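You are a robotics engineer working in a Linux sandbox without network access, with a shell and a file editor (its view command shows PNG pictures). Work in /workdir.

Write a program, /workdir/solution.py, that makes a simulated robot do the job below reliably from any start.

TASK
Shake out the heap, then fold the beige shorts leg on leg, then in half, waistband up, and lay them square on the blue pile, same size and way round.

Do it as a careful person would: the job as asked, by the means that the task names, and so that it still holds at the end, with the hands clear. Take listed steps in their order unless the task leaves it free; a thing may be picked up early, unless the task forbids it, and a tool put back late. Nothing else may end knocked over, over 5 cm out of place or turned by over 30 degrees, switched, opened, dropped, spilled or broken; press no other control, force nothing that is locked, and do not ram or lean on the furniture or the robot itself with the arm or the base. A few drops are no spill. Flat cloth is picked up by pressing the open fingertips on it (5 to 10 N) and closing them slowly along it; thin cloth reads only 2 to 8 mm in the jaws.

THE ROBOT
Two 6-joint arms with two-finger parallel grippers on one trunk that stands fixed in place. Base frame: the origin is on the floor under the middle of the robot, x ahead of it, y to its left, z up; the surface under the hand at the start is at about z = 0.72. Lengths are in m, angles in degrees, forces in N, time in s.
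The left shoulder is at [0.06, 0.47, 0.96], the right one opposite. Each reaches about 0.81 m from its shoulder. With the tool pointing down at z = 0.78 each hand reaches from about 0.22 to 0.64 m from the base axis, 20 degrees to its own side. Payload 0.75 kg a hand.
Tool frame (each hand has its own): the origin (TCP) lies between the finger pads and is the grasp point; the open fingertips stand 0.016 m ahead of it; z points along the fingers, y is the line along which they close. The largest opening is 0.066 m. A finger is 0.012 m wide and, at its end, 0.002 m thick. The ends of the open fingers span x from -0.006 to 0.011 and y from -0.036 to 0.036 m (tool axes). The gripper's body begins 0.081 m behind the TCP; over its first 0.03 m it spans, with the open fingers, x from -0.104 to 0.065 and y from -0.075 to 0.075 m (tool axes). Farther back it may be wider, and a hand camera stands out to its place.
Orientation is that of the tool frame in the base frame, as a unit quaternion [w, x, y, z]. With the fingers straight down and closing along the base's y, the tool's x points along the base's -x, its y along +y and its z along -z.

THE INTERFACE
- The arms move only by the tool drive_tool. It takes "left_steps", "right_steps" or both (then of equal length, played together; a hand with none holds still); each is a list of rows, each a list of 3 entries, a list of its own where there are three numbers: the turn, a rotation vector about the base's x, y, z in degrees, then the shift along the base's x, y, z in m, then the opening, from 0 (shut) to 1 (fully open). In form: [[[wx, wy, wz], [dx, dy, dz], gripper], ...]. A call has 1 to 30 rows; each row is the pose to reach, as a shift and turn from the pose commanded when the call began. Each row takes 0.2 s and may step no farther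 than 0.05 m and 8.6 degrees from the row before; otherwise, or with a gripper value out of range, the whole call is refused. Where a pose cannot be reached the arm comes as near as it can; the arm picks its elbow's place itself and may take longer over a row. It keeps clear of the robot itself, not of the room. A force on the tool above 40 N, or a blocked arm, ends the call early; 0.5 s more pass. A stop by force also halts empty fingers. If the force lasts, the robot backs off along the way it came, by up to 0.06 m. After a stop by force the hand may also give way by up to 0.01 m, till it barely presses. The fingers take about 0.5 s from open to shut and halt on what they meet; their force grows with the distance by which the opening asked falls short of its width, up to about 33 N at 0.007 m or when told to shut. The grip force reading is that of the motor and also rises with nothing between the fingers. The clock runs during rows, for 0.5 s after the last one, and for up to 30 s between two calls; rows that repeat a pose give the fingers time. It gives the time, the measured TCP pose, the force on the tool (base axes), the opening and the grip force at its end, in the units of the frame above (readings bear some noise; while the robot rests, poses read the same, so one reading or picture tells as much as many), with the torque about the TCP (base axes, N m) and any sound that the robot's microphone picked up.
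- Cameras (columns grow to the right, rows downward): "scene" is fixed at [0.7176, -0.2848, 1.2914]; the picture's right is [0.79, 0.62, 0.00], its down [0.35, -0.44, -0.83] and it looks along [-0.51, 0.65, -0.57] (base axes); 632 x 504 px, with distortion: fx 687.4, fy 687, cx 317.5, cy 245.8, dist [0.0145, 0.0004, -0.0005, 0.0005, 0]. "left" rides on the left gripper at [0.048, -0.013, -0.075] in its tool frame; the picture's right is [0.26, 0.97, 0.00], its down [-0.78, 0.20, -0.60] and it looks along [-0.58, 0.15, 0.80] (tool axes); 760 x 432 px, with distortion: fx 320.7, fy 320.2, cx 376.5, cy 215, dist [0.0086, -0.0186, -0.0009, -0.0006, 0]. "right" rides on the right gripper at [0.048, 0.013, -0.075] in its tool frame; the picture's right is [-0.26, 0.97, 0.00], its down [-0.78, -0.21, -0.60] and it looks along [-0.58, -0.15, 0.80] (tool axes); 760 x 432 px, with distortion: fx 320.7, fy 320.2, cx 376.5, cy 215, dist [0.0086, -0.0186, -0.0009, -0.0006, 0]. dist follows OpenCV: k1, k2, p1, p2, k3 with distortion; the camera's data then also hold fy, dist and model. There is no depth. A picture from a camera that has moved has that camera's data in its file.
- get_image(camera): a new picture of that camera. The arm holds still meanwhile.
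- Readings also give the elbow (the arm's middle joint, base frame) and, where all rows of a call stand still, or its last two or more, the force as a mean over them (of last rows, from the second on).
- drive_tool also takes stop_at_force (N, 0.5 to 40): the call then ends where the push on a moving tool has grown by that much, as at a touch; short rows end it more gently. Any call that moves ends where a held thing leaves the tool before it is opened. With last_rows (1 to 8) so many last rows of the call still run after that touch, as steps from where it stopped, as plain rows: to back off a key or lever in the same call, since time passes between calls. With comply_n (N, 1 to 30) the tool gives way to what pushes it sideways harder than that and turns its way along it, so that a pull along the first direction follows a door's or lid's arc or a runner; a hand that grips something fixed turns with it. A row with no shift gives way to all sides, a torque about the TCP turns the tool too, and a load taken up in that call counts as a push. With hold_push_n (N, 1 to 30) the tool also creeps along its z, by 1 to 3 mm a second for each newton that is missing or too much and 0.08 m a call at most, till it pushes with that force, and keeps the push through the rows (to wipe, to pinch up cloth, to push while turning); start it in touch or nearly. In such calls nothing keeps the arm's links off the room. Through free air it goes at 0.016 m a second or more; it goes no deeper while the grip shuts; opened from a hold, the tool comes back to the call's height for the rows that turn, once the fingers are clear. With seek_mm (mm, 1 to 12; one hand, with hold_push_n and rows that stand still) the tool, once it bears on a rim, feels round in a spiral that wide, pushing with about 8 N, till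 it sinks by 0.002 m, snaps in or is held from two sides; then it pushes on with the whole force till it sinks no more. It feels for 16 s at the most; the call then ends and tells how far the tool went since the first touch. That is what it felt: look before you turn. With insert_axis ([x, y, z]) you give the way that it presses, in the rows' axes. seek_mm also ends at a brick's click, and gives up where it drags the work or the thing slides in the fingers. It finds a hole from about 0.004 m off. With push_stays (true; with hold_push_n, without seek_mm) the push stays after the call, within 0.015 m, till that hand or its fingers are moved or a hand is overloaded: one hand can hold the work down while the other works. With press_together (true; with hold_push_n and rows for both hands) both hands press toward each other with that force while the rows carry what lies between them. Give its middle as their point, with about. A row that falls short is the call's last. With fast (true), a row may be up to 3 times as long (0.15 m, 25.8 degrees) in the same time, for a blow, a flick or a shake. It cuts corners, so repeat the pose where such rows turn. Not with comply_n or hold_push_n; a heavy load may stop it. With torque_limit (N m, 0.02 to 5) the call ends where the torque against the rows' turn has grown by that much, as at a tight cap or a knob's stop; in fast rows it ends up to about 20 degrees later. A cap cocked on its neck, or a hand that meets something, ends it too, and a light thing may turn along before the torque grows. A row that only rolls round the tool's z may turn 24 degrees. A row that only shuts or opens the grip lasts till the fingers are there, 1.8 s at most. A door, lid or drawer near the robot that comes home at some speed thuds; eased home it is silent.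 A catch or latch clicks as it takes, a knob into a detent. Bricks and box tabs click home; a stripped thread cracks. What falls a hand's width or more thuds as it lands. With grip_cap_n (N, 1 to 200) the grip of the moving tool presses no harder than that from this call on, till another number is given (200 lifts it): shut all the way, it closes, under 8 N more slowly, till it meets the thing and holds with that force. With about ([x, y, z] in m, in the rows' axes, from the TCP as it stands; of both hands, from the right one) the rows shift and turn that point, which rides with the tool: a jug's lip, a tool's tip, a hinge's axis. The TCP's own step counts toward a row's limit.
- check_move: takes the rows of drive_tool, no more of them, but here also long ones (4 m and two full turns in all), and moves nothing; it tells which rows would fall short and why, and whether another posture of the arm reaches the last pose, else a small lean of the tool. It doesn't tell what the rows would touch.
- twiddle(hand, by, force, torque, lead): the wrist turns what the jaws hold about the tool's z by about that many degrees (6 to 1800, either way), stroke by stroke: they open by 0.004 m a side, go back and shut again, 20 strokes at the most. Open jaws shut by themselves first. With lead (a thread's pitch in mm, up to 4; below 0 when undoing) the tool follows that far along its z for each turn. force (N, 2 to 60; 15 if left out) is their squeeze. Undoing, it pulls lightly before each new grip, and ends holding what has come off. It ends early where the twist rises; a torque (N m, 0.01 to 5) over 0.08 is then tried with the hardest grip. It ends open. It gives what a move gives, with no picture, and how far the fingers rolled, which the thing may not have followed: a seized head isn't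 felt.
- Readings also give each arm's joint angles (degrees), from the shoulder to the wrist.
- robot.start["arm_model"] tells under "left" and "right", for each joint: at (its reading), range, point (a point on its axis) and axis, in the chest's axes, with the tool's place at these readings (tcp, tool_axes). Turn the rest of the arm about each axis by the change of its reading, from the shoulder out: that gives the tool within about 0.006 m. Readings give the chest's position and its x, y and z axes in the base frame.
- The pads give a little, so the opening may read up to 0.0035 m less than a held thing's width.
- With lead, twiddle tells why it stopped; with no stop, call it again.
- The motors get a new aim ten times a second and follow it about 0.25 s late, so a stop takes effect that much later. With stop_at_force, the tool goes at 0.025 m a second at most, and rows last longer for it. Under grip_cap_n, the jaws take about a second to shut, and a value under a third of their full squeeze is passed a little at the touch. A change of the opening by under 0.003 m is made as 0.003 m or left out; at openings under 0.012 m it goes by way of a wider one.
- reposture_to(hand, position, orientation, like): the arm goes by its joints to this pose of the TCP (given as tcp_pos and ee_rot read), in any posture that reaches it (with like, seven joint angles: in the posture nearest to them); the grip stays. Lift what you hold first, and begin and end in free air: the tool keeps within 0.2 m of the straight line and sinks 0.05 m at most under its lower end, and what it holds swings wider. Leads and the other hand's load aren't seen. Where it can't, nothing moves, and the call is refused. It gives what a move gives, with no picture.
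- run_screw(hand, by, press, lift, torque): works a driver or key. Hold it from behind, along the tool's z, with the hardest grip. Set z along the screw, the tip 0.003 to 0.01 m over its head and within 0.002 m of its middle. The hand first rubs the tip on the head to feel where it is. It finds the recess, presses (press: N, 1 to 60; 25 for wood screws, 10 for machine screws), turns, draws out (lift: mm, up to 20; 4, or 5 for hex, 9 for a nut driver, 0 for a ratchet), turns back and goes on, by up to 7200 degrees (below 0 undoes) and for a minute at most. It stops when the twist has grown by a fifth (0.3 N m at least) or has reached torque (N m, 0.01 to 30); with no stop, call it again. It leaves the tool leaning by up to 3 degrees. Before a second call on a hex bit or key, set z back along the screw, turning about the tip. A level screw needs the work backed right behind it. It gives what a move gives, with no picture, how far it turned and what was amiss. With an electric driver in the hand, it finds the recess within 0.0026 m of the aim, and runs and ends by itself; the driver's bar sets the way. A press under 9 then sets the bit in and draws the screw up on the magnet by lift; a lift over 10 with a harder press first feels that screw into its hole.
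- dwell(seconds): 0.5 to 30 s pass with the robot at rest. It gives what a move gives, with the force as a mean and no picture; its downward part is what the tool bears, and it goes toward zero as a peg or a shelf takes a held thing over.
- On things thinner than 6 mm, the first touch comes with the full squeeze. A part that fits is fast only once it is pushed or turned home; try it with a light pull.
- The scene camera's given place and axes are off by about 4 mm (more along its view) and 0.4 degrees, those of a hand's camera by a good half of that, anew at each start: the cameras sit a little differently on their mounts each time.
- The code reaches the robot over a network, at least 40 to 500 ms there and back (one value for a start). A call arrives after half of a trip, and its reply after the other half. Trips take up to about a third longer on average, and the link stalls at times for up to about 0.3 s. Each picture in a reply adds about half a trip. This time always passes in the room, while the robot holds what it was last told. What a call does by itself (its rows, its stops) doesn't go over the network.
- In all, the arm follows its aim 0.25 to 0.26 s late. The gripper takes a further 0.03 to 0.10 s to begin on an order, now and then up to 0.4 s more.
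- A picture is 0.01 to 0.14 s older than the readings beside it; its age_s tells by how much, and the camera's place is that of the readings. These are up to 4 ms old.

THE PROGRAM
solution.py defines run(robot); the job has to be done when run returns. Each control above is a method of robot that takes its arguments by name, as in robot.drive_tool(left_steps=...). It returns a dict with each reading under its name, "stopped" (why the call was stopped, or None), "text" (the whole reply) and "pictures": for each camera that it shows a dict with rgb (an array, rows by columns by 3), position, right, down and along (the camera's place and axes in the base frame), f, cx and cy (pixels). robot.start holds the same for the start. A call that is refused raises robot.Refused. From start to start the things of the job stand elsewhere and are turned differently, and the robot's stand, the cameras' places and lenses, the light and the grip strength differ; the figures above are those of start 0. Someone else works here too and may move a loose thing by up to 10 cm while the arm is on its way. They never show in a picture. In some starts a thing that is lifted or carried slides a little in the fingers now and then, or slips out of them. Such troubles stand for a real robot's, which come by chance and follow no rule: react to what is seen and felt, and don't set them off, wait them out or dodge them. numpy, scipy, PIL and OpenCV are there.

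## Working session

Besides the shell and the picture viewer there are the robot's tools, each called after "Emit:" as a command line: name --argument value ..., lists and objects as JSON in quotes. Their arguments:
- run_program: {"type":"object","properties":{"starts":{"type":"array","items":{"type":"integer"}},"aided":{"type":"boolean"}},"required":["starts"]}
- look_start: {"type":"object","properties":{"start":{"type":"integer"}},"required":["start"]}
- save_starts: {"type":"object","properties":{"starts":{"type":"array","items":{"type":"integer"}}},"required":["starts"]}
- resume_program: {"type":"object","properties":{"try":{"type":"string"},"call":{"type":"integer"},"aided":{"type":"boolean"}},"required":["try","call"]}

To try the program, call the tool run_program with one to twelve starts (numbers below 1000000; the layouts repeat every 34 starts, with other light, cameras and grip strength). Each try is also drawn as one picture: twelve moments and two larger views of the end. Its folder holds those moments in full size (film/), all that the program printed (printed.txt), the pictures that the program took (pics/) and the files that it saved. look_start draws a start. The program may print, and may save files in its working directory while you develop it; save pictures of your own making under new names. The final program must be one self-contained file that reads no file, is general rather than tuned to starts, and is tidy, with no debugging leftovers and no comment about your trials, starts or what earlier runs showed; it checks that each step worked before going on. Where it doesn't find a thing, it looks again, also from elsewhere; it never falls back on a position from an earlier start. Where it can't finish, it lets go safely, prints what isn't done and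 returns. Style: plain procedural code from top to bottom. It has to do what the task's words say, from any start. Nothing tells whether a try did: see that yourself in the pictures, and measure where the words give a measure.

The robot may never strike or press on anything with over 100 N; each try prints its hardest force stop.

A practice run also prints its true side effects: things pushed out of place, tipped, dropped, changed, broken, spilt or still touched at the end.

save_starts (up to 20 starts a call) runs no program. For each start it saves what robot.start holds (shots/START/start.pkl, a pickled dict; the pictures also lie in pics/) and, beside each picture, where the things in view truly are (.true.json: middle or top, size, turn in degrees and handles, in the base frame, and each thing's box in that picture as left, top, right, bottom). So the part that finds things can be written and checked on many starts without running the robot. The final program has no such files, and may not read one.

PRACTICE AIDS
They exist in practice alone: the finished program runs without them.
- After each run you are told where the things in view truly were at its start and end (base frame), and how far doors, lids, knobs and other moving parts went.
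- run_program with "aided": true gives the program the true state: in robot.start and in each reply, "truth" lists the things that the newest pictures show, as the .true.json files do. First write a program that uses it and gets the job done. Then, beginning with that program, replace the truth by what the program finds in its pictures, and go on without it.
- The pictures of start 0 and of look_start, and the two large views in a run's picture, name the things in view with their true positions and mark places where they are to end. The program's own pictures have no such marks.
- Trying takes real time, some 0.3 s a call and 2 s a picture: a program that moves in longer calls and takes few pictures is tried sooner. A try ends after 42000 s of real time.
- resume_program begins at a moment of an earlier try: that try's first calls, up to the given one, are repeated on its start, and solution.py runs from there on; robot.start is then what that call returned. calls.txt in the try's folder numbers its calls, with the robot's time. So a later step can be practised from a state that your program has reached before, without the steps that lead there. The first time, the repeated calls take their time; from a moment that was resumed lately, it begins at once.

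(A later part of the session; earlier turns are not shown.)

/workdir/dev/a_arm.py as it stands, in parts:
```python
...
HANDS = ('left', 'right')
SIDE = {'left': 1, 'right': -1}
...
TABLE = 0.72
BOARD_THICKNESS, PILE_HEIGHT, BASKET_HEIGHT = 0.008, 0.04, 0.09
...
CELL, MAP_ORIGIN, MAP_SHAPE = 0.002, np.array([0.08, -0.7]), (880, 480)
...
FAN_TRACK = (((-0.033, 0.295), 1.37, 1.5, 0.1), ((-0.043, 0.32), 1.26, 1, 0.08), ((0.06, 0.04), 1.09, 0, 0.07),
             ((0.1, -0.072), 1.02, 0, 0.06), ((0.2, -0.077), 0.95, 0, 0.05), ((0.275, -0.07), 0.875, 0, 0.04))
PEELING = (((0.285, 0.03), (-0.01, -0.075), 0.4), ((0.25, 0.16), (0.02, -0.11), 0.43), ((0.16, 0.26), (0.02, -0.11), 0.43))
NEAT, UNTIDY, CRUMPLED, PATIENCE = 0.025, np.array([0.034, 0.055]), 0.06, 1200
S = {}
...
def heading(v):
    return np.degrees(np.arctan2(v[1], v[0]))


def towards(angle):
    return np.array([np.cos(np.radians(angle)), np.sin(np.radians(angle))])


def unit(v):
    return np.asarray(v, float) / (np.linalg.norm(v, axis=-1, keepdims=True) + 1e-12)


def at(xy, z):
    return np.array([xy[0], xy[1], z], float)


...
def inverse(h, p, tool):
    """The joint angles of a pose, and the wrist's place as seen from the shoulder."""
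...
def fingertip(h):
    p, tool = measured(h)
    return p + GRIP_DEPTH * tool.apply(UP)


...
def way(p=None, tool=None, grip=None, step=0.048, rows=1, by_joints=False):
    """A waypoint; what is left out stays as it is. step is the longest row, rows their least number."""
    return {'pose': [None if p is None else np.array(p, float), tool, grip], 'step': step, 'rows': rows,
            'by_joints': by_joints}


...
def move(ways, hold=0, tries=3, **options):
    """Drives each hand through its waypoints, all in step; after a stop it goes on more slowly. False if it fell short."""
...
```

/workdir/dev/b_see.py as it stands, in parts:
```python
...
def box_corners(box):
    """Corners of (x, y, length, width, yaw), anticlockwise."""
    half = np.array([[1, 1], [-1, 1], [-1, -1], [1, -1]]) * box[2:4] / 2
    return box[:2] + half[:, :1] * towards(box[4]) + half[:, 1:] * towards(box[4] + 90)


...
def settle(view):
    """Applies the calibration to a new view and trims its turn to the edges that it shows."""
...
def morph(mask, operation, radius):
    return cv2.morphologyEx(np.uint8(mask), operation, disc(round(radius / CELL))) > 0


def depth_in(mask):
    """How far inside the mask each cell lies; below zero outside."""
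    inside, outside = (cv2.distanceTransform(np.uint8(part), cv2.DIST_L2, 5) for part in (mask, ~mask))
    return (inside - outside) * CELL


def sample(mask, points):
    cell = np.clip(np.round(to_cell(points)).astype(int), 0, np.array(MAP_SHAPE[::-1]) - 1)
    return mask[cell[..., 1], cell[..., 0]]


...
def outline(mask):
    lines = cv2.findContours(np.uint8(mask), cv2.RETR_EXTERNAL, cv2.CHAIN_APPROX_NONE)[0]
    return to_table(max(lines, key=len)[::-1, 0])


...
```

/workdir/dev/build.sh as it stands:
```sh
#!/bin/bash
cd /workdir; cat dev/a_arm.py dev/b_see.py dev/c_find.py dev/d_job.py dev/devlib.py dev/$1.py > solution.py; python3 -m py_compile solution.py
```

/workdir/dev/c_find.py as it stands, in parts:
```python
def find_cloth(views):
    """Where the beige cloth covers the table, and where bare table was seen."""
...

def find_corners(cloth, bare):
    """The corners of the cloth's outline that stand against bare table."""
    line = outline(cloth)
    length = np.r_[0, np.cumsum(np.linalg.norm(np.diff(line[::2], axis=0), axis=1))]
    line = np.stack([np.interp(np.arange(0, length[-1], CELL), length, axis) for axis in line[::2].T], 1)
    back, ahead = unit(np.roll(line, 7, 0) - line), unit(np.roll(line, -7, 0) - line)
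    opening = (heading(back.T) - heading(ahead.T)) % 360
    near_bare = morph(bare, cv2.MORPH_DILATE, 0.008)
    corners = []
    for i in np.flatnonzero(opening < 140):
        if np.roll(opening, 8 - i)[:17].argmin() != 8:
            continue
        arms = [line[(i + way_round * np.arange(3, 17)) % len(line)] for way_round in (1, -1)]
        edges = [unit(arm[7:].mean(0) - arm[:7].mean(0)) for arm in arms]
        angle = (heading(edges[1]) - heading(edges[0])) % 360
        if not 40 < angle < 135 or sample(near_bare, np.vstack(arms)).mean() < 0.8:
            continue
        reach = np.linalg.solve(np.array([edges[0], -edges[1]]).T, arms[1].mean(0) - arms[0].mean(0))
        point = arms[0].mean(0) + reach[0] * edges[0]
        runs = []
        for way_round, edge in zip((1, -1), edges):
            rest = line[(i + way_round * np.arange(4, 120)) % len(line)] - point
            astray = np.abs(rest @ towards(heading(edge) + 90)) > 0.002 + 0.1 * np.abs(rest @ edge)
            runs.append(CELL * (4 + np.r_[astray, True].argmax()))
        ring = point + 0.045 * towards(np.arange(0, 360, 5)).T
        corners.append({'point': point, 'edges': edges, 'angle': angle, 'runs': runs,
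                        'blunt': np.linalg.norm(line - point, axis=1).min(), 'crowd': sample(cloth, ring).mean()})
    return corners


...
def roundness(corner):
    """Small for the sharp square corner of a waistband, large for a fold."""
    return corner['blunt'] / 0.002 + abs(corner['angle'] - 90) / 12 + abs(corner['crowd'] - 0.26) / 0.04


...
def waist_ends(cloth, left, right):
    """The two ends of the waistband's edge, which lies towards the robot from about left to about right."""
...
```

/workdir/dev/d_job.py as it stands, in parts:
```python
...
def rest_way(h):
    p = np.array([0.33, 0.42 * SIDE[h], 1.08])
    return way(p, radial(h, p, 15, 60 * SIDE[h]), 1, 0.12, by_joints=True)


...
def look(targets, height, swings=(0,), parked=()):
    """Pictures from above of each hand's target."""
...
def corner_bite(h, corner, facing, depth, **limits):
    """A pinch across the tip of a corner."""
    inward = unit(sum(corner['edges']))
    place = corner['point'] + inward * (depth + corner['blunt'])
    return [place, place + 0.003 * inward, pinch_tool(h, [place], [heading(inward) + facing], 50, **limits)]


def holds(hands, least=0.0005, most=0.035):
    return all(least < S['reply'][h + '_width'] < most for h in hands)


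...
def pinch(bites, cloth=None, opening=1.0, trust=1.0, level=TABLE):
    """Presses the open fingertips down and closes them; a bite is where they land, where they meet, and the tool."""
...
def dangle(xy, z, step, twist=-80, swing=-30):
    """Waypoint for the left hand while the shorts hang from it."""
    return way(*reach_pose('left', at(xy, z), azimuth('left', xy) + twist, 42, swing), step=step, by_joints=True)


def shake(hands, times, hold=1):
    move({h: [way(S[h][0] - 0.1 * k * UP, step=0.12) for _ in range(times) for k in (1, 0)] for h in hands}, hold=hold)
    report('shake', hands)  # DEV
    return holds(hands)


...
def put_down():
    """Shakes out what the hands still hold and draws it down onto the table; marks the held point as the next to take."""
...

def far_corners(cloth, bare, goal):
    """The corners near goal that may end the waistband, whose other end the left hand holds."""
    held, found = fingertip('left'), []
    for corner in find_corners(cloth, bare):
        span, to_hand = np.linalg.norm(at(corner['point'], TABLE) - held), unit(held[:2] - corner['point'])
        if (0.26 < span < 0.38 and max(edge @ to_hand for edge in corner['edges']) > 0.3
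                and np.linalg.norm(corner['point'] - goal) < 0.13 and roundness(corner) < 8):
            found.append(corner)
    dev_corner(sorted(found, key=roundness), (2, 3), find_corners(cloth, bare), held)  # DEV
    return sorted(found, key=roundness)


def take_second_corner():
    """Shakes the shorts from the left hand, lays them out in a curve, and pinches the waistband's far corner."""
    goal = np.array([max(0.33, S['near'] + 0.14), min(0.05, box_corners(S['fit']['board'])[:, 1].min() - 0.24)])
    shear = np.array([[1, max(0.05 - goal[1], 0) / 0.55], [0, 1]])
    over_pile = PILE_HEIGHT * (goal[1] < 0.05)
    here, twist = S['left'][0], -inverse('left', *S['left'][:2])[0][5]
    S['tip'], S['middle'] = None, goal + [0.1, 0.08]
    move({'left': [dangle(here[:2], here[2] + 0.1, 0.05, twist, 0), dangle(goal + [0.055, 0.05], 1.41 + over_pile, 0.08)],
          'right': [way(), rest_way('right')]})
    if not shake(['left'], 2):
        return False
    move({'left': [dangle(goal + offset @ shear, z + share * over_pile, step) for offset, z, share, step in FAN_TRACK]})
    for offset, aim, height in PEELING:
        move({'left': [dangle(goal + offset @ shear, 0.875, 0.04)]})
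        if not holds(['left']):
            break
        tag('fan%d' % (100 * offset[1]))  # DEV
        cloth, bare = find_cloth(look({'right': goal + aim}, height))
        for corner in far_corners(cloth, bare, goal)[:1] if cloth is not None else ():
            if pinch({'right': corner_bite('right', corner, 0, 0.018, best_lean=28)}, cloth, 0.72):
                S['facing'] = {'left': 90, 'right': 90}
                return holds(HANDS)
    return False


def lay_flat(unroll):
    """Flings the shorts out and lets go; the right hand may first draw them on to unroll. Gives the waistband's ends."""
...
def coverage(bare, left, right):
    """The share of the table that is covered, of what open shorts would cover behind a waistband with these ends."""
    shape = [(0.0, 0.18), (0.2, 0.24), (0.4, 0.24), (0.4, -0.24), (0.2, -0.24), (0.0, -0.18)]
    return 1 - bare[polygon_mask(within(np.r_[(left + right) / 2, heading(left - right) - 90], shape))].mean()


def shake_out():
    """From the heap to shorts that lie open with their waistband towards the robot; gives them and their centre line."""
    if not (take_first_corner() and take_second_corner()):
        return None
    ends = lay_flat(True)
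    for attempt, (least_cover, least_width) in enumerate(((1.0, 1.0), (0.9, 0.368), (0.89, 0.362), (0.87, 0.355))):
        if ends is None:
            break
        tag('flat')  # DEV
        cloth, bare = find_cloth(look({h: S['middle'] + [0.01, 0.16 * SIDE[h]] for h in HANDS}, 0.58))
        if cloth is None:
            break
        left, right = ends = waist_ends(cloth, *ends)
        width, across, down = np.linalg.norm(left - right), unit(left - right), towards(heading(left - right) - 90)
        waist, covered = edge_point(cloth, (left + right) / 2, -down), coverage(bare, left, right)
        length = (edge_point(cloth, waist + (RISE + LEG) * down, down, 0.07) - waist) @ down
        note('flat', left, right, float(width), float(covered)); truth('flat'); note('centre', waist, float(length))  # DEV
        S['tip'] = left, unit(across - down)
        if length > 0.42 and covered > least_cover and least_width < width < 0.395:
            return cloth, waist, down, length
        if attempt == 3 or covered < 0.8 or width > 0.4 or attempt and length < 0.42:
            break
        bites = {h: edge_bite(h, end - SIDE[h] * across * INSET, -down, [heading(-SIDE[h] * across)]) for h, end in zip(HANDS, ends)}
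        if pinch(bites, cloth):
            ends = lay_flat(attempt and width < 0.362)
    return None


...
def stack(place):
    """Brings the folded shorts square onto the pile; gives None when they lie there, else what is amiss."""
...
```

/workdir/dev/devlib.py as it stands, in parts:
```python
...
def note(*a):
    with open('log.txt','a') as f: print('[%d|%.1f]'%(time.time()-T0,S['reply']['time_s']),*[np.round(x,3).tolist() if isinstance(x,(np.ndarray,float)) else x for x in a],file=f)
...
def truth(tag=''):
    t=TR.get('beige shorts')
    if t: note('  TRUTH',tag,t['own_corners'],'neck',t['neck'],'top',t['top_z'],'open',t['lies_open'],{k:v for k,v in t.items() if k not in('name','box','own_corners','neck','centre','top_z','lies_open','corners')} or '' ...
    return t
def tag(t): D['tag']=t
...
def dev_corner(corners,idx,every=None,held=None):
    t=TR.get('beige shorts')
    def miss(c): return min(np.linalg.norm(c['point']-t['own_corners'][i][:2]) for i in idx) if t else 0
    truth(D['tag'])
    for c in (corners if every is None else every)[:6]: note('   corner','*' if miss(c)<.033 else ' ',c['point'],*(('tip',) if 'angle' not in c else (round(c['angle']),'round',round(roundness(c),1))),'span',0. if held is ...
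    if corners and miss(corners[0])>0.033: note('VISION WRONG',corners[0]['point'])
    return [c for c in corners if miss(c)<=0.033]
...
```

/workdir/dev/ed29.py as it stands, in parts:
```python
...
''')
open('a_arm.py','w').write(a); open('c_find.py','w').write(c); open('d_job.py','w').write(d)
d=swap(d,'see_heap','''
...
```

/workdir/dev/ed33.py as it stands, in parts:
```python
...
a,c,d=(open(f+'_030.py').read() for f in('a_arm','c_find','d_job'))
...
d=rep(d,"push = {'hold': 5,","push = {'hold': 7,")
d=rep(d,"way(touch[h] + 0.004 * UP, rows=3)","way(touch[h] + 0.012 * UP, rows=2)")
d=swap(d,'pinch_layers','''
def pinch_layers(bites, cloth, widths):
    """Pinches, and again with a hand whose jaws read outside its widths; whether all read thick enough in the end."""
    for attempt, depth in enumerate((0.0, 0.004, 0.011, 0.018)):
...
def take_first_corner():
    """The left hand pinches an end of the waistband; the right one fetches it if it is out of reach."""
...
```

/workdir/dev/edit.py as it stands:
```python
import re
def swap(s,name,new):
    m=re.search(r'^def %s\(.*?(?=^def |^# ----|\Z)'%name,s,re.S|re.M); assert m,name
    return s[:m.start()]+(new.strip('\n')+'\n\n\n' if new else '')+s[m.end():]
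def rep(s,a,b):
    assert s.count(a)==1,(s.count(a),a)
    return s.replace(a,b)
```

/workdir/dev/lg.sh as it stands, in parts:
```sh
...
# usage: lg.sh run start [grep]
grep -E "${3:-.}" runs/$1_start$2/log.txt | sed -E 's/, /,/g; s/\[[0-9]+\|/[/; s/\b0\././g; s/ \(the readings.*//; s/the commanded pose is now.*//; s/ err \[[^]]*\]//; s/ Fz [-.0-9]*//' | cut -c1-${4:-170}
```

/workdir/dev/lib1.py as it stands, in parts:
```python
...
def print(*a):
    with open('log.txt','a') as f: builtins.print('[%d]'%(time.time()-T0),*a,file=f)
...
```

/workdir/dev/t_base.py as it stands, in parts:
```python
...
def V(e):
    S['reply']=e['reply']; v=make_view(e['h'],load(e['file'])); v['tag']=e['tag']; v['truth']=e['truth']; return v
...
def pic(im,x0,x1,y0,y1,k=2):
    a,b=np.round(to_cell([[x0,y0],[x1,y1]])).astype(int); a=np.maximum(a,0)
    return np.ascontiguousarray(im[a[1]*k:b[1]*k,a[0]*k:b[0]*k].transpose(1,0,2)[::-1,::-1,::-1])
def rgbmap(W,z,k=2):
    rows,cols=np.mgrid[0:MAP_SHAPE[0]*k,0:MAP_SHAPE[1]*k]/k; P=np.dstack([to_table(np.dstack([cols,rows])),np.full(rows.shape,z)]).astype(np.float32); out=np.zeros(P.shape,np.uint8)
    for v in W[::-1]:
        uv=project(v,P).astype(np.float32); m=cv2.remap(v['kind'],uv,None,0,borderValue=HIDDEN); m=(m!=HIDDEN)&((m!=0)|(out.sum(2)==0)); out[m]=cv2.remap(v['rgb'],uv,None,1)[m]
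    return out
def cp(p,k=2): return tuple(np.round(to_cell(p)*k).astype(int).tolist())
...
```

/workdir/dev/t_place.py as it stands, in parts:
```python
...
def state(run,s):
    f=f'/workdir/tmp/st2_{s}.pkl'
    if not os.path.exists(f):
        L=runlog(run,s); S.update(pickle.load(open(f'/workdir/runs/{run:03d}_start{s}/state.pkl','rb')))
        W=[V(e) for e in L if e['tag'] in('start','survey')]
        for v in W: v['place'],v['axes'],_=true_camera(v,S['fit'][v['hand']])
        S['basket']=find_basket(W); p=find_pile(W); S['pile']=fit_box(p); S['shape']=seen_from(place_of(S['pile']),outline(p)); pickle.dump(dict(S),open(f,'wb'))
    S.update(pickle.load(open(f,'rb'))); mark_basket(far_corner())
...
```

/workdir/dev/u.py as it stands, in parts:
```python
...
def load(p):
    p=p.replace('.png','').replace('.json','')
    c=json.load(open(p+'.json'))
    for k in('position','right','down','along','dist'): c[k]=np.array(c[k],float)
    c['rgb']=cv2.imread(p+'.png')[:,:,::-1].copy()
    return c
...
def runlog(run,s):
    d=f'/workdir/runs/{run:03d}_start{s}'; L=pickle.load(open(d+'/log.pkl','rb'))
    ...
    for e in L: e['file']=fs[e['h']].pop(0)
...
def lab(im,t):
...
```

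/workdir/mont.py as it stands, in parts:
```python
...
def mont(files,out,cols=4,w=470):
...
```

View /workdir/tmp/a.png

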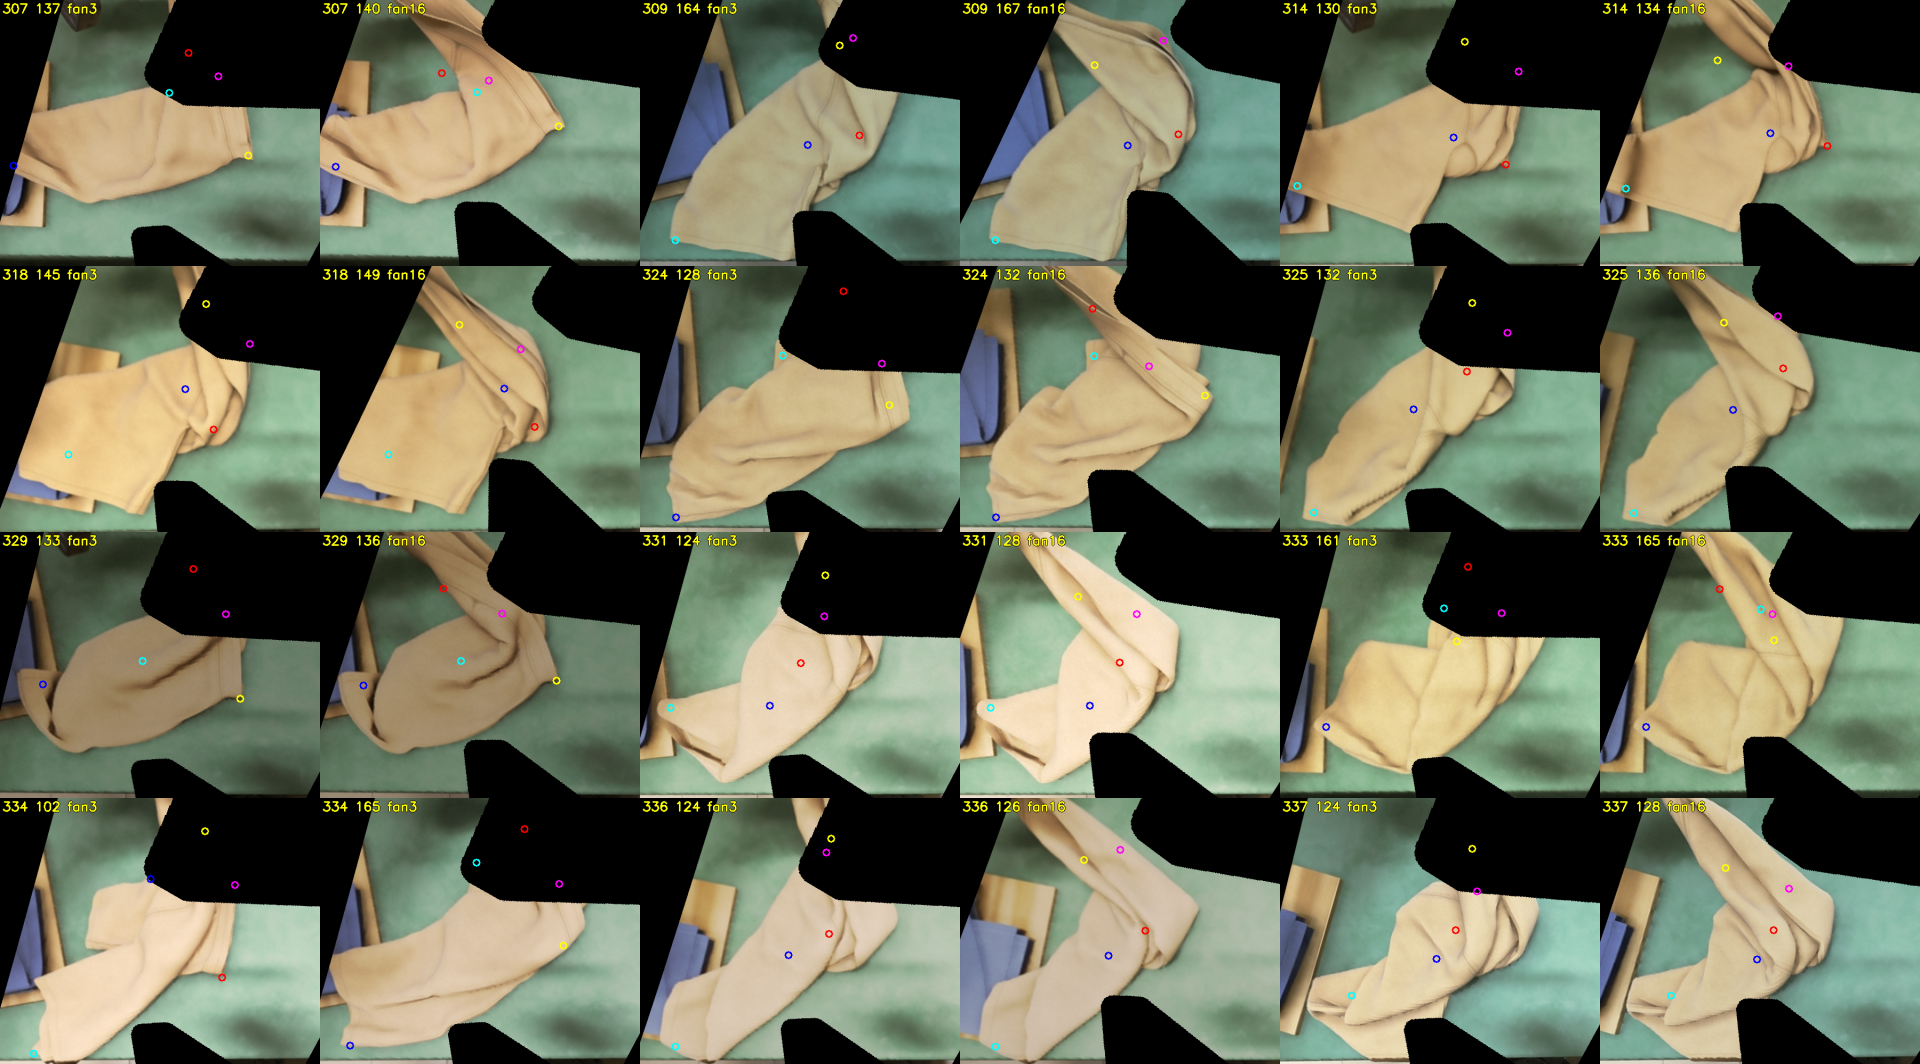

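```bash
cd /workdir/dev; df -h /workdir | tail -1; for r in 025_start107 025_start37 028_start210 026_start109; do echo $r $(ls ../runs/$r/pics 2>/dev/null | wc -l); done; python3 - <<'EOF'
from t_base import *
ims=[]
for r,s in ((25,107),(25,37),(28,210),(33,343),(33,346),(33,351),(32,329),(32,333),(30,254)):
    try: d='/workdir/runs/%03d_start%d'%(r,s); L=runlog(r,s); S.update(pickle.load(open(d+'/state.pkl','rb')))
    except Exception: print('skip',r,s); continue
    F=[e for e in L if e['tag'].startswith('fan') and e['h']=='right']
    F=[next(e for e in F if e['tag']==t) for t in('fan3','fan16','fan26')]
    for e in F:
        im=rgbmap([settle(V(e))],.728); t=e['truth']['beige shorts']
        cv2.circle(im,cp(t['own_corners'][2]),3,(255,0,0),1); cv2.circle(im,cp(t['neck']),3,(255,0,255),1)
        ims.append(lab(cv2.resize(pic(im,.24,.56,-.07,.25),(480,480),interpolation=cv2.INTER_CUBIC),'%d:%d %s'%(r,s,e['tag'])))
mont(ims,'/workdir/tmp/b.png',6,325)
EOF
```

```text
/dev/vda        252G  4.7G   77G   6% /
025_start107 0
025_start37 0
028_start210 148
026_start109 0
skip 25 107
skip 25 37
```

View /workdir/tmp/b.png

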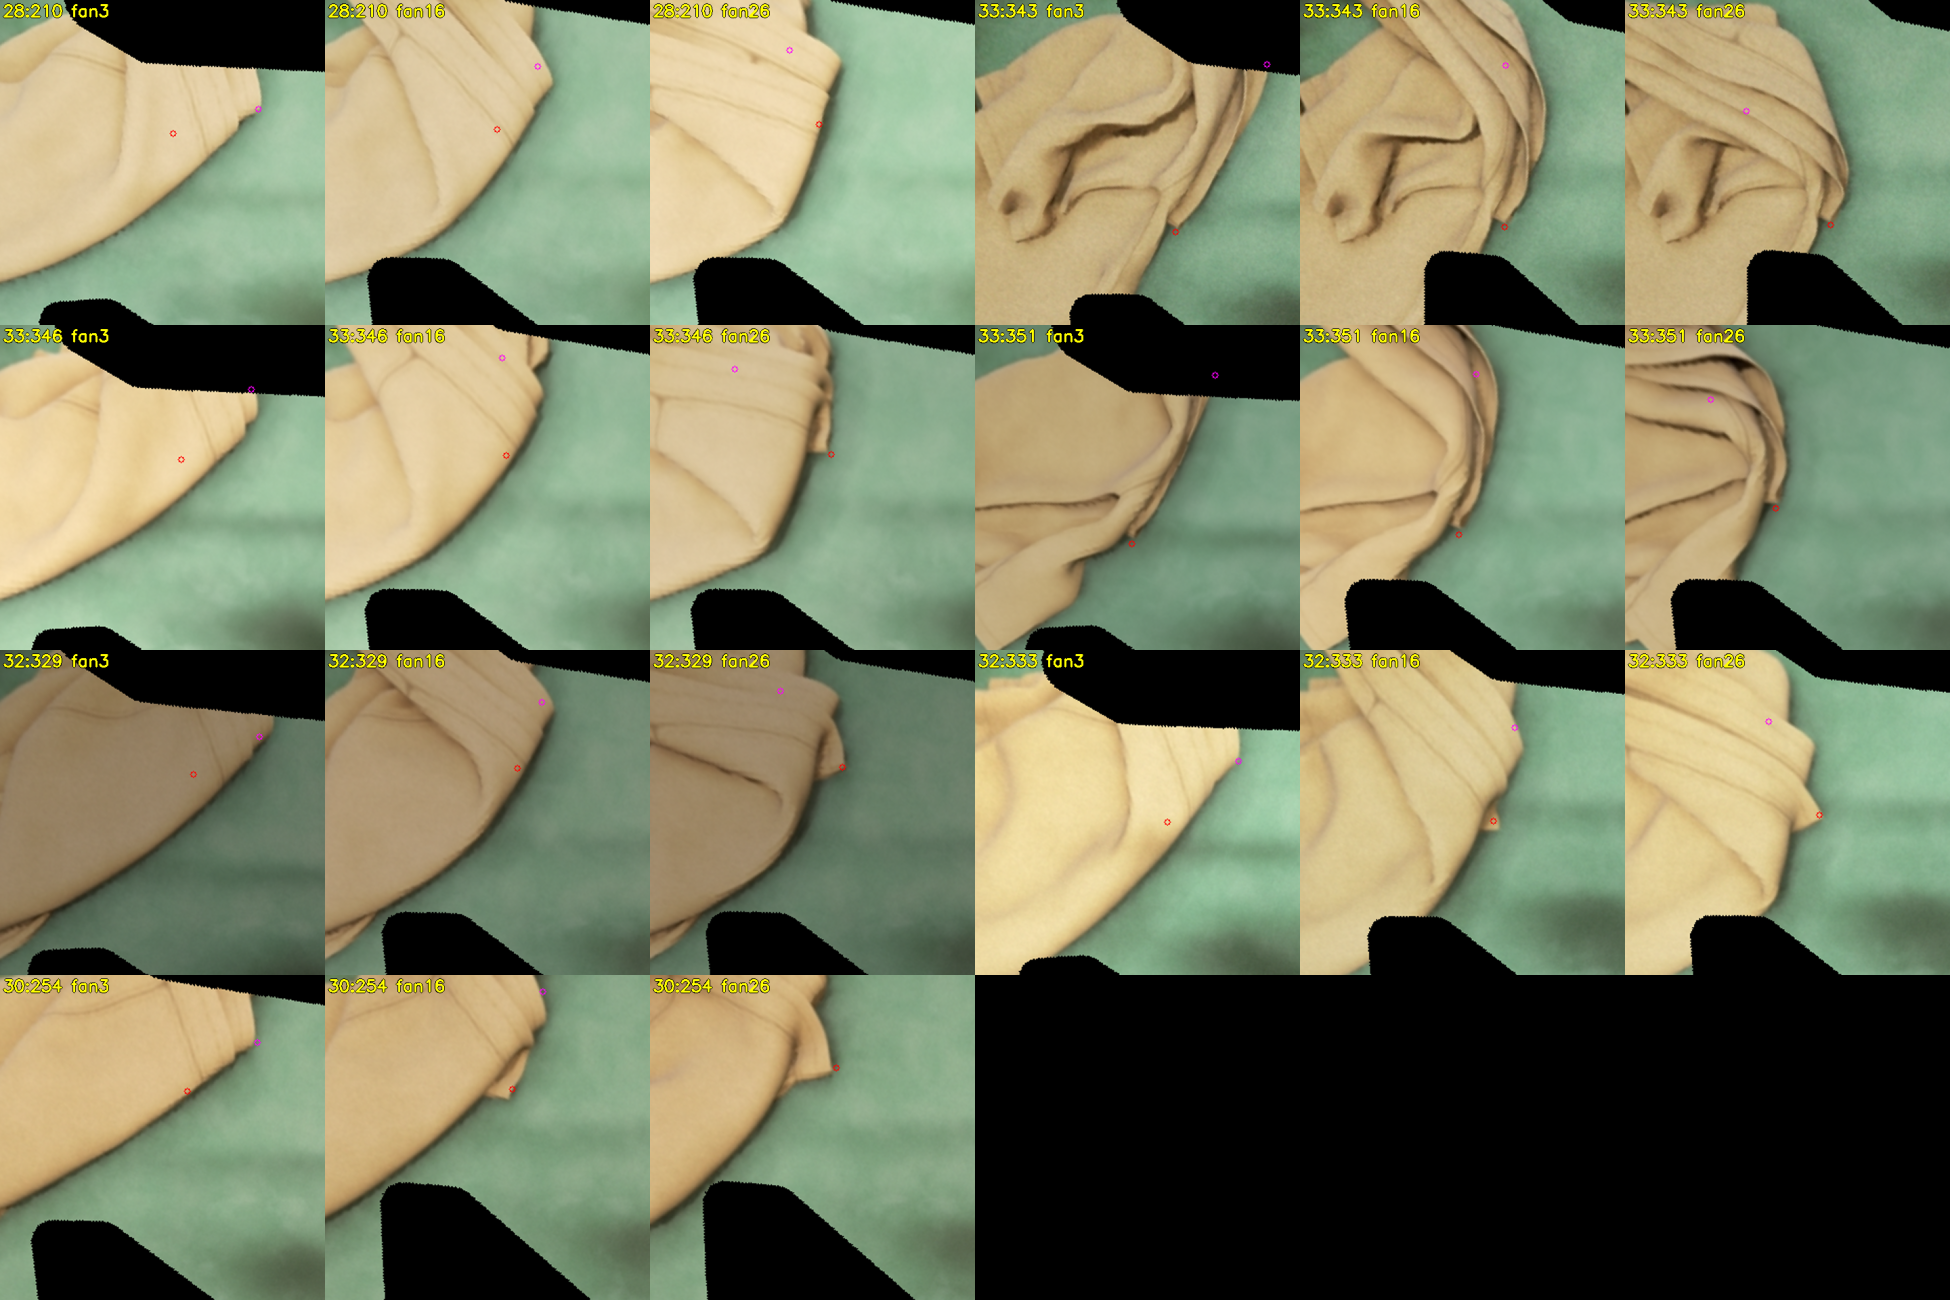

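```bash
cd /workdir/dev; grep -n "runs'\]" *.py | grep -v "_0[0-9][0-9]" | head -3; cat t_base.py | head -20; cat >> ed33.py <<'EOF'
c=swap(c,'find_corners','''
def find_corners(cloth, bare, size=7):
    """The corners of the cloth's outline that stand against bare table, judged over about twice size cells each way."""
    line = outline(cloth)
    length = np.r_[0, np.cumsum(np.linalg.norm(np.diff(line[::2], axis=0), axis=1))]
    line = np.stack([np.interp(np.arange(0, length[-1], CELL), length, axis) for axis in line[::2].T], 1)
    back, ahead = unit(np.roll(line, size, 0) - line), unit(np.roll(line, -size, 0) - line)
    opening = (heading(back.T) - heading(ahead.T)) % 360
    near_bare = morph(bare, cv2.MORPH_DILATE, 0.008)
    corners = []
    for i in np.flatnonzero(opening < 140):
        if np.roll(opening, 8 - i)[:17].argmin() != 8:
            continue
        arms = [line[(i + way_round * (size // 2 + np.arange(2 * size))) % len(line)] for way_round in (1, -1)]
        edges = [unit(arm[size:].mean(0) - arm[:size].mean(0)) for arm in arms]
        angle = (heading(edges[1]) - heading(edges[0])) % 360
        if not 40 < angle < 135 or sample(near_bare, np.vstack(arms)).mean() < 0.8:
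            continue
        reach = np.linalg.solve(np.array([edges[0], -edges[1]]).T, arms[1].mean(0) - arms[0].mean(0))
        point = arms[0].mean(0) + reach[0] * edges[0]
        ring = point + 3.2 * size * CELL * towards(np.arange(0, 360, 5)).T
        corners.append({'point': point, 'edges': edges, 'angle': angle, 'blunt': np.linalg.norm(line - point, axis=1).min(),
                        'crowd': sample(cloth, ring).mean()})
    return corners
''')
open('c_find.py','w').write(c)
EOF
python3 ed33.py; cat > t_fc.py <<'EOF'
from t_base import *
from multiprocessing import Pool
import re
def one(d):
    out=[]
    try: run,s=map(int,re.findall(r'(\d+)_start(\d+)',d)[0]); L=runlog(run,s); S.update(pickle.load(open(d+'/state.pkl','rb')))
    except Exception: return out
    goal = np.array([max(0.33, S['near'] + 0.14), min(0.05, box_corners(S['fit']['board'])[:, 1].min() - 0.24)])
    F=[e for e in L if e['tag'].startswith('fan') and e['h']=='right']; t0=F[0]['t'] if F else 0
    for e in F:
        if e['reply']['right_tcp_pos'][2]<.9: continue
        c=np.array(e['truth']['beige shorts']['own_corners']); h=np.array(e['reply']['left_tcp_pos']); dd=np.linalg.norm(c-h,axis=1)
        if dd[2:].min()>.045: continue
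        w=c[2+dd[2:].argmax()]
        cloth,bare=find_cloth([settle(V(e))])
        if cloth is None: continue
        cs={z:[dict(k,miss=np.linalg.norm(k['point']-w[:2]),span=np.linalg.norm(at(k['point'],TABLE)-h),to=max(x@unit(h[:2]-k['point']) for x in k['edges']),g=k['point']-goal,r=roundness(k)) for k in find_corners(cloth,bare,z)] for z in(7,4,3)}
        out.append(dict(id='%d:%d@%d'%(run,s,e['t']),tag=e['tag'],first=e['t']<t0+15,cs=cs,w=w[:2]-goal,edge=float(sample(depth_in(cloth),w[:2]))))
    return out
R=sum(Pool(4).map(one,sorted(sum((glob.glob('/workdir/runs/%s_start*'%r) for r in sys.argv[1].split(',')),[]))),[])
pickle.dump(R,open('/workdir/tmp/fc.pkl','wb')); print(len(R))
EOF
time python3 t_fc.py 028,029,030,032,033; cat > t_fc2.py <<'EOF'
import pickle,numpy as np,collections
R=pickle.load(open('/workdir/tmp/fc.pkl','rb'))
def pick(r,z,lim=8): return min((k for k in r['cs'][z] if .24<k['span']<.38 and k['to']>.3 and np.linalg.norm(k['g'])<.13 and k['r']<lim),key=lambda k:k['r'],default=None)
def res(k): return '-' if k is None else 'ok' if k['miss']<.033 else 'BAD'
for first in(True,False):
  for tag in('fan3','fan16','fan26'):
    Q=[r for r in R if r['first']==first and r['tag']==tag]
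    print(first,tag,len(Q),dict(collections.Counter(res(pick(r,7)) for r in Q)),'| then',[(z,lim,dict(collections.Counter(res(pick(r,z,lim)) for r in Q if pick(r,7) is None))) for z,lim in((4,8),(3,8),(3,5))])
for r in R:
    if r['first'] and r['tag']!='fan3': print(r['id'],r['tag'],[(res(pick(r,z)),round(pick(r,z)['r'],1) if pick(r,z) else '') for z in(7,4,3)])
EOF
python3 t_fc2.py | sed 's/np.float64//g'
```

```text
import sys,time;sys.path.insert(0,'/workdir/dev')
from u import *
import os
for f in ('a_arm','b_see','c_find'):
    if os.path.exists(f'/workdir/dev/{f}.py'): exec(compile(open(f'/workdir/dev/{f}.py').read(),f'/workdir/dev/{f}.py','exec'))
def note(*a): pass
np.set_printoptions(precision=2,suppress=True,linewidth=220,legacy='1.25')
def V(e):
    S['reply']=e['reply']; v=make_view(e['h'],load(e['file'])); v['tag']=e['tag']; v['truth']=e['truth']; return v
def setup(run,s,fresh=False):
    L=runlog(run,s); f=f'/workdir/tmp/fit_{run}_{s}.pkl'
    if os.path.exists(f) and not fresh: S['fit']=pickle.load(open(f,'rb')); return L
    W=[V(e) for e in L if e['tag'] in('start','survey')]; t=time.time()
    S['fit']={'table':guess_table(W),'scene':np.zeros(6),'left':np.zeros(12),'right':np.zeros(12)}; t0=S['fit']['table'].copy()
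    calibrate(W,(0.15,0.08,0.04)); S['fit']['board']=b0=guess_board(W,fit_box(find_pile(W))); calibrate(W,(0.04,0.02))
    b=[e for e in L if e['tag']=='survey'][-1]['truth'].get('pile board'); B=S['fit']['board']
    if b: print(s,'%.1fs'%(time.time()-t),'table',S['fit']['table'].round(3),'init',((t0-S['fit']['table'])[:4]*1000).round(),'board0',((b0[:2]-b['centre'][:2])*1000).round(),'err',((B[:2]-b['centre'][:2])*1000).round(),(B[2:4]*1000).round(),round((B[4]-b['yaw']+45)%90-45,1))
    pickle.dump(S['fit'],open(f,'wb')); return L
def pic(im,x0,x1,y0,y1,k=2):
    a,b=np.round(to_cell([[x0,y0],[x1,y1]])).astype(int); a=np.maximum(a,0)
324
True fan3 58 {'ok': 48, '-': 10} | then [(4, 8, {'-': 9, 'ok': 1}), (3, 8, {'-': 6, 'ok': 4}), (3, 5, {'-': 9, 'ok': 1})]
True fan16 12 {'ok': 7, '-': 5} | then [(4, 8, {'-': 5}), (3, 8, {'-': 5}), (3, 5, {'-': 5})]
True fan26 5 {'-': 4, 'ok': 1} | then [(4, 8, {'-': 2, 'ok': 2}), (3, 8, {'-': 2, 'ok': 2}), (3, 5, {'-': 3, 'ok': 1})]
False fan3 126 {'ok': 19, '-': 93, 'BAD': 14} | then [(4, 8, {'-': 89, 'ok': 2, 'BAD': 2}), (3, 8, {'-': 89, 'ok': 2, 'BAD': 2}), (3, 5, {'-': 89, 'ok': 2, 'BAD': 2})]
False fan16 112 {'-': 75, 'BAD': 20, 'ok': 17} | then [(4, 8, {'-': 67, 'ok': 3, 'BAD': 5}), (3, 8, {'-': 70, 'ok': 2, 'BAD': 3}), (3, 5, {'-': 74, 'ok': 1})]
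False fan26 11 {'-': 8, 'BAD': 3} | then [(4, 8, {'-': 8}), (3, 8, {'-': 8}), (3, 5, {'-': 8})]
28:207@82 fan16 [('ok', (7.1)), ('ok', (3.6)), ('ok', (2.8))]
28:210@76 fan16 [('-', ''), ('-', ''), ('-', '')]
28:210@79 fan26 [('-', ''), ('-', ''), ('-', '')]
28:221@62 fan16 [('ok', (4.6)), ('ok', (3.9)), ('ok', (4.6))]
28:233@88 fan16 [('ok', (4.0)), ('-', ''), ('-', '')]
29:0@82 fan16 [('ok', (5.9)), ('ok', (4.8)), ('ok', (5.9))]
29:13@65 fan16 [('ok', (6.5)), ('-', ''), ('-', '')]
29:5@60 fan16 [('ok', (6.3)), ('ok', (3.9)), ('ok', (5.0))]
32:324@62 fan16 [('ok', (3.9)), ('ok', (4.9)), ('ok', (5.2))]
32:329@60 fan16 [('-', ''), ('-', ''), ('-', '')]
32:329@63 fan26 [('ok', (4.9)), ('-', ''), ('-', '')]
33:343@74 fan16 [('-', ''), ('-', ''), ('-', '')]
33:343@78 fan26 [('-', ''), ('-', ''), ('-', '')]
33:346@72 fan16 [('-', ''), ('-', ''), ('-', '')]
33:346@76 fan26 [('-', ''), ('ok', (4.5)), ('ok', (2.7))]
33:351@57 fan16 [('-', ''), ('-', ''), ('-', '')]
33:351@60 fan26 [('-', ''), ('ok', (7.5)), ('ok', (6.4))]
real	0m7.866s
user	0m13.208s
sys	0m1.643s
```

```bash
cd /workdir/dev; cat >> t_fc2.py <<'EOF'
print()
for first in(True,False):
  for tag in('fan3','fan16','fan26'):
    w=np.array([r['w'] for r in R if r['first']==first and r['tag']==tag]); print(first,tag,np.percentile(w,[2,25,50,75,98],axis=0).T.round(2).tolist())
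g=collections.defaultdict(str)
for r in R:
    if r['id'].startswith('32:') and not r['first']: k=pick(r,7) or pick(r,4); g[r['id'].split('@')[0]]+=(' ' if r['tag']=='fan3' else '')+res(k)[0]
for k,v in g.items(): print(k,v)
print([(r['id'],pick(r,7)['g'].round(2).tolist(),round(pick(r,7)['span'],2),round(pick(r,7)['r'],1),round(pick(r,7)['miss'],2)) for r in R if res(pick(r,7))=='BAD'][::3])
EOF
python3 t_fc2.py | sed 's/np.float64//g' | tail -20
```

```text
True fan3 [[-0.02, 0.0, 0.02, 0.04, 0.1], [-0.04, -0.01, 0.01, 0.02, 0.05]]
True fan16 [[0.01, 0.05, 0.08, 0.09, 0.11], [-0.02, -0.01, 0.02, 0.03, 0.06]]
True fan26 [[0.01, 0.05, 0.1, 0.11, 0.11], [0.01, 0.02, 0.03, 0.05, 0.06]]
False fan3 [[0.0, 0.06, 0.1, 0.13, 0.21], [-0.09, -0.02, 0.02, 0.06, 0.13]]
False fan16 [[0.0, 0.08, 0.11, 0.14, 0.22], [-0.08, -0.01, 0.03, 0.07, 0.15]]
False fan26 [[0.09, 0.15, 0.18, 0.22, 0.34], [0.0, 0.06, 0.14, 0.17, 0.21]]
32:307  oo -o -o -- B-
32:309  -- -- -- -- BB
32:314  oo -- oo oo --
32:318  -- -B -B -- -B
32:324  Bo Bo -- -o --
32:325  -- -- -- -- --
32:329  oo BB BB BB BB -- -- -- BB oo
32:331  -- -- -- -- --
32:333  -- -- -- -- --
32:334  -o oo oo -- oo
32:336  -- -B -- -- --
32:337  -- -- -- -- --
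[('28:226@373', [0.09, -0.03], (0.31), (3.1), (0.19)), ('29:7@211', [0.03, -0.01], (0.28), (7.1), (0.2)), ('29:9@168', [0.06, 0.02], (0.29), (4.7), (0.03)), ('29:9@291', [0.07, -0.01], (0.3), (5.3), (0.05)), ('32:307@223', [0.03, -0.07], (0.3), (5.8), (0.05)), ('32:318@172', [0.03, 0.0], (0.31), (6.3), (0.05)), ('32:324@128', [0.06, -0.1], (0.3), (5.9), (0.05)), ('32:329@155', [0.06, -0.02], (0.31), (3.7), (0.04)), ('32:329@193', [0.05, -0.05], (0.28), (4.7), (0.06)), ('32:329@216', [0.04, -0.06], (0.34), (2.4), (0.04)), ('32:336@145', [0.12, -0.05], (0.29), (5.0), (0.11)), ('33:340@600', [0.03, 0.08], (0.27), (6.7), (0.19)), ('33:346@531', [-0.02, 0.06], (0.31), (2.7), (0.27))]
```

```bash
cd /workdir/dev; cat >> ed33.py <<'EOF'
a=rep(a,"PEELING = (((0.285, 0.03), (-0.01, -0.075), 0.4), ((0.25, 0.16), (0.02, -0.11), 0.43), ((0.16, 0.26), (0.02, -0.11), 0.43))",
"PEELING = ((0.285, 0.03), (0.25, 0.16), (0.16, 0.26), (0.09, 0.305), (0.02, 0.335), (-0.04, 0.38))")
d=swap(d,'far_corners','''
def far_corner_of(cloth, bare, goal, sizes):
    """The corner near goal that may end the waistband, whose other end the left hand holds; or None."""
    held = fingertip('left')
    for size in sizes:
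        for corner in sorted(find_corners(cloth, bare, size), key=roundness):
            span, to_hand = np.linalg.norm(at(corner['point'], TABLE) - held), unit(held[:2] - corner['point'])
            if (0.25 < span < 0.38 and max(edge @ to_hand for edge in corner['edges']) > 0.3
                    and np.linalg.norm(corner['point'] - goal) < 0.13 and roundness(corner) < 8):
                note('FOUND', size); dev_corner([corner], (2, 3), None, held)  # DEV
                return corner
    return None
''')
d=swap(d,'take_second_corner','''
def take_second_corner(mirrored):
    """Shakes the shorts from the left hand, lays them out in a curve and peels them back to pinch the waistband's far end."""
    goal = np.array([max(0.33, S['near'] + 0.14), min(0.05, box_corners(S['fit']['board'])[:, 1].min() - 0.24)])
    shear, over_pile = np.array([[1, (0.05 - goal[1]) / 0.55], [0, 1]]), PILE_HEIGHT * (goal[1] < 0.05)
    if mirrored:
        goal, shear = np.array([0.515, min(goal[1], 0.02)]), np.diag([-0.92, 1])
    here, twist = S['left'][0], -inverse('left', *S['left'][:2])[0][5]
    S['tip'], S['middle'] = None, goal + [0.1, 0.08] @ shear
    top = dangle(goal + [0.055, 0.05] @ shear, 1.41 + over_pile, 0.08)
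    move({'left': [dangle(here[:2], here[2] + 0.1, 0.05, twist, 0), top], 'right': [way(), rest_way('right')]})
    if not shake(['left'], 2):
        return False
    move({'left': [dangle(goal + offset @ shear, z + share * over_pile, step) for offset, z, share, step in FAN_TRACK]})
    for stage, offset in enumerate(PEELING):
        move({'left': [dangle(goal + offset @ shear, 0.875, 0.04)]})
        if not holds(['left']):
            break
        tag('fan%s%d' % ('m' * mirrored, stage))  # DEV
        aim, height = ((0.02, -0.11), 0.43) if stage else ((-0.01, -0.075), 0.4)
        cloth, bare = find_cloth(look({'right': goal + aim - [0.1 * mirrored, 0]}, height))
        corner = None if cloth is None else far_corner_of(cloth, bare, goal, (7, 4) if stage > 1 else (7,))
        corner = dev_take(corner, mirrored, stage)  # DEV
        if corner and pinch({'right': corner_bite('right', corner, 0, 0.018, best_lean=28)}, cloth, 0.72):
            S['facing'] = {'left': 90, 'right': 90}
            return holds(HANDS)
    return False
''')
d=rep(d,"""    if not (take_first_corner() and take_second_corner()):
        return None
""","""    if not (take_first_corner() and any(take_second_corner(mirrored) for mirrored in (False, True) if holds(['left']))):
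        return None
""")
for f,s in zip(('a_arm','c_find','d_job'),(a,c,d)): open(f+'.py','w').write(s)
EOF
python3 ed33.py; echo "def dev_take(c,m,s): return c" >> devlib.py
cat > e34.py <<'EOF'
DEV_END=400
def variant(v): return {}
class DevStop(Exception): pass
_record=record
def record(*a):
    _record(*a)
    if S['reply']['time_s']>DEV_END and not globals().get('MOCK'): raise DevStop
def dev_take(c,m,s):
    note('stage',m,s,c is not None)
    if D['block']==0 and D['late']: return c if s>=3 else None
    return c
def fold_and_stack():
    for block in range(3):
        if S['reply']['time_s']>DEV_END-90: break
        note('PASS',block); D['block']=block; D['late']=True
        ok=take_first_corner()
        if ok:
            ok=False
            for m in ((False,True,False) if block!=2 else (True,False)):
                if holds(['left']) and not ok: ok=take_second_corner(m); D['late']=False
        if not ok: note('FAILED'); put_down(); continue
        ends=lay_flat(True)
        if ends is None: put_down(); continue
        tag('flat'); cloth, bare = find_cloth(look({h: S['middle'] + [0.01, 0.16 * SIDE[h]] for h in HANDS}, 0.58))
        left,right=waist_ends(cloth,*ends); across, down = unit(left - right), towards(heading(left - right) - 90)
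        note('flat',left,right,float(np.linalg.norm(left-right)),float(coverage(bare,left,right))); truth('flat')
        S['tip']=(left,unit(across-down))
_run=run
def run(robot):
    try: _run(robot)
    except DevStop: print('dev stop')
EOF
sed -i "s/if t\[:3\]=='fan': h=g\['fingertip'\]('left')\[:2\]; P=.*/if t[:3]=='fan': h=g['fingertip']('left')[:2]; w=A([.44,.04]) if 'm' in t else A([.38,.06]); u=g['unit'](h-w); P=[w,w+.2*u,w+.2*u+.2*g['towards'](g['heading'](u)+90),w+.2*g['towards'](g['heading'](u)+90)] if t[-1]==os.environ.get('ST','3') and ('m' in t or not g['D'].get('block')) else [h+[0,.1],h+[0,.2],h+[.1,.2]]/" mock.py
./build.sh e34; cd /workdir; (python3 dev/mock.py 181 185 & ST=2 python3 dev/mock.py 153 90 & ST=4 python3 dev/mock.py 200 & wait) 2>&1 | cut -c1-170 | tail -40
```

```text
200 time 293 basket
181 time 283 basket
185 time 282 basket
153 time 344 basket
90 time 391 basket
```

```bash
cd /workdir; grep -E "PASS|stage|FAILED|flat \[|no tool|NO LOOK" tmp/m200/log.txt | sed -E 's/^\[[0-9]+\|/[/' | cut -c1-50 | tr '\n' ';' | cut -c1-1200
```

```text
[11.5] PASS 0;[43.5] stage False 0 False;[46.8] stage False 1 False;[50.1] stage False 2 False;[53.2] stage False 3 False;[56.1] stage False 4 True;[88.0] flat [0.268, 0.185] [0.298, -0.194] 0.38 0.;[88.0] PASS 1;[120.1] stage False 0 False;[123.4] stage False 1 False;[126.7] stage False 2 False;[129.8] stage False 3 False;[132.7] stage False 4 False;[135.6] stage False 5 False;[152.0] stage True 0 False;[155.3] stage True 1 False;[158.6] stage True 2 False;[161.5] stage True 3 False;[164.4] stage True 4 True;[196.1] flat [0.268, 0.185] [0.298, -0.194] 0.38 0;[196.1] PASS 2;[228.2] stage True 0 False;[231.5] stage True 1 False;[234.8] stage True 2 False;[237.7] stage True 3 False;[240.6] stage True 4 True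;[272.3] flat [0.268, 0.185] [0.298, -0.194] 0.38 0;
```

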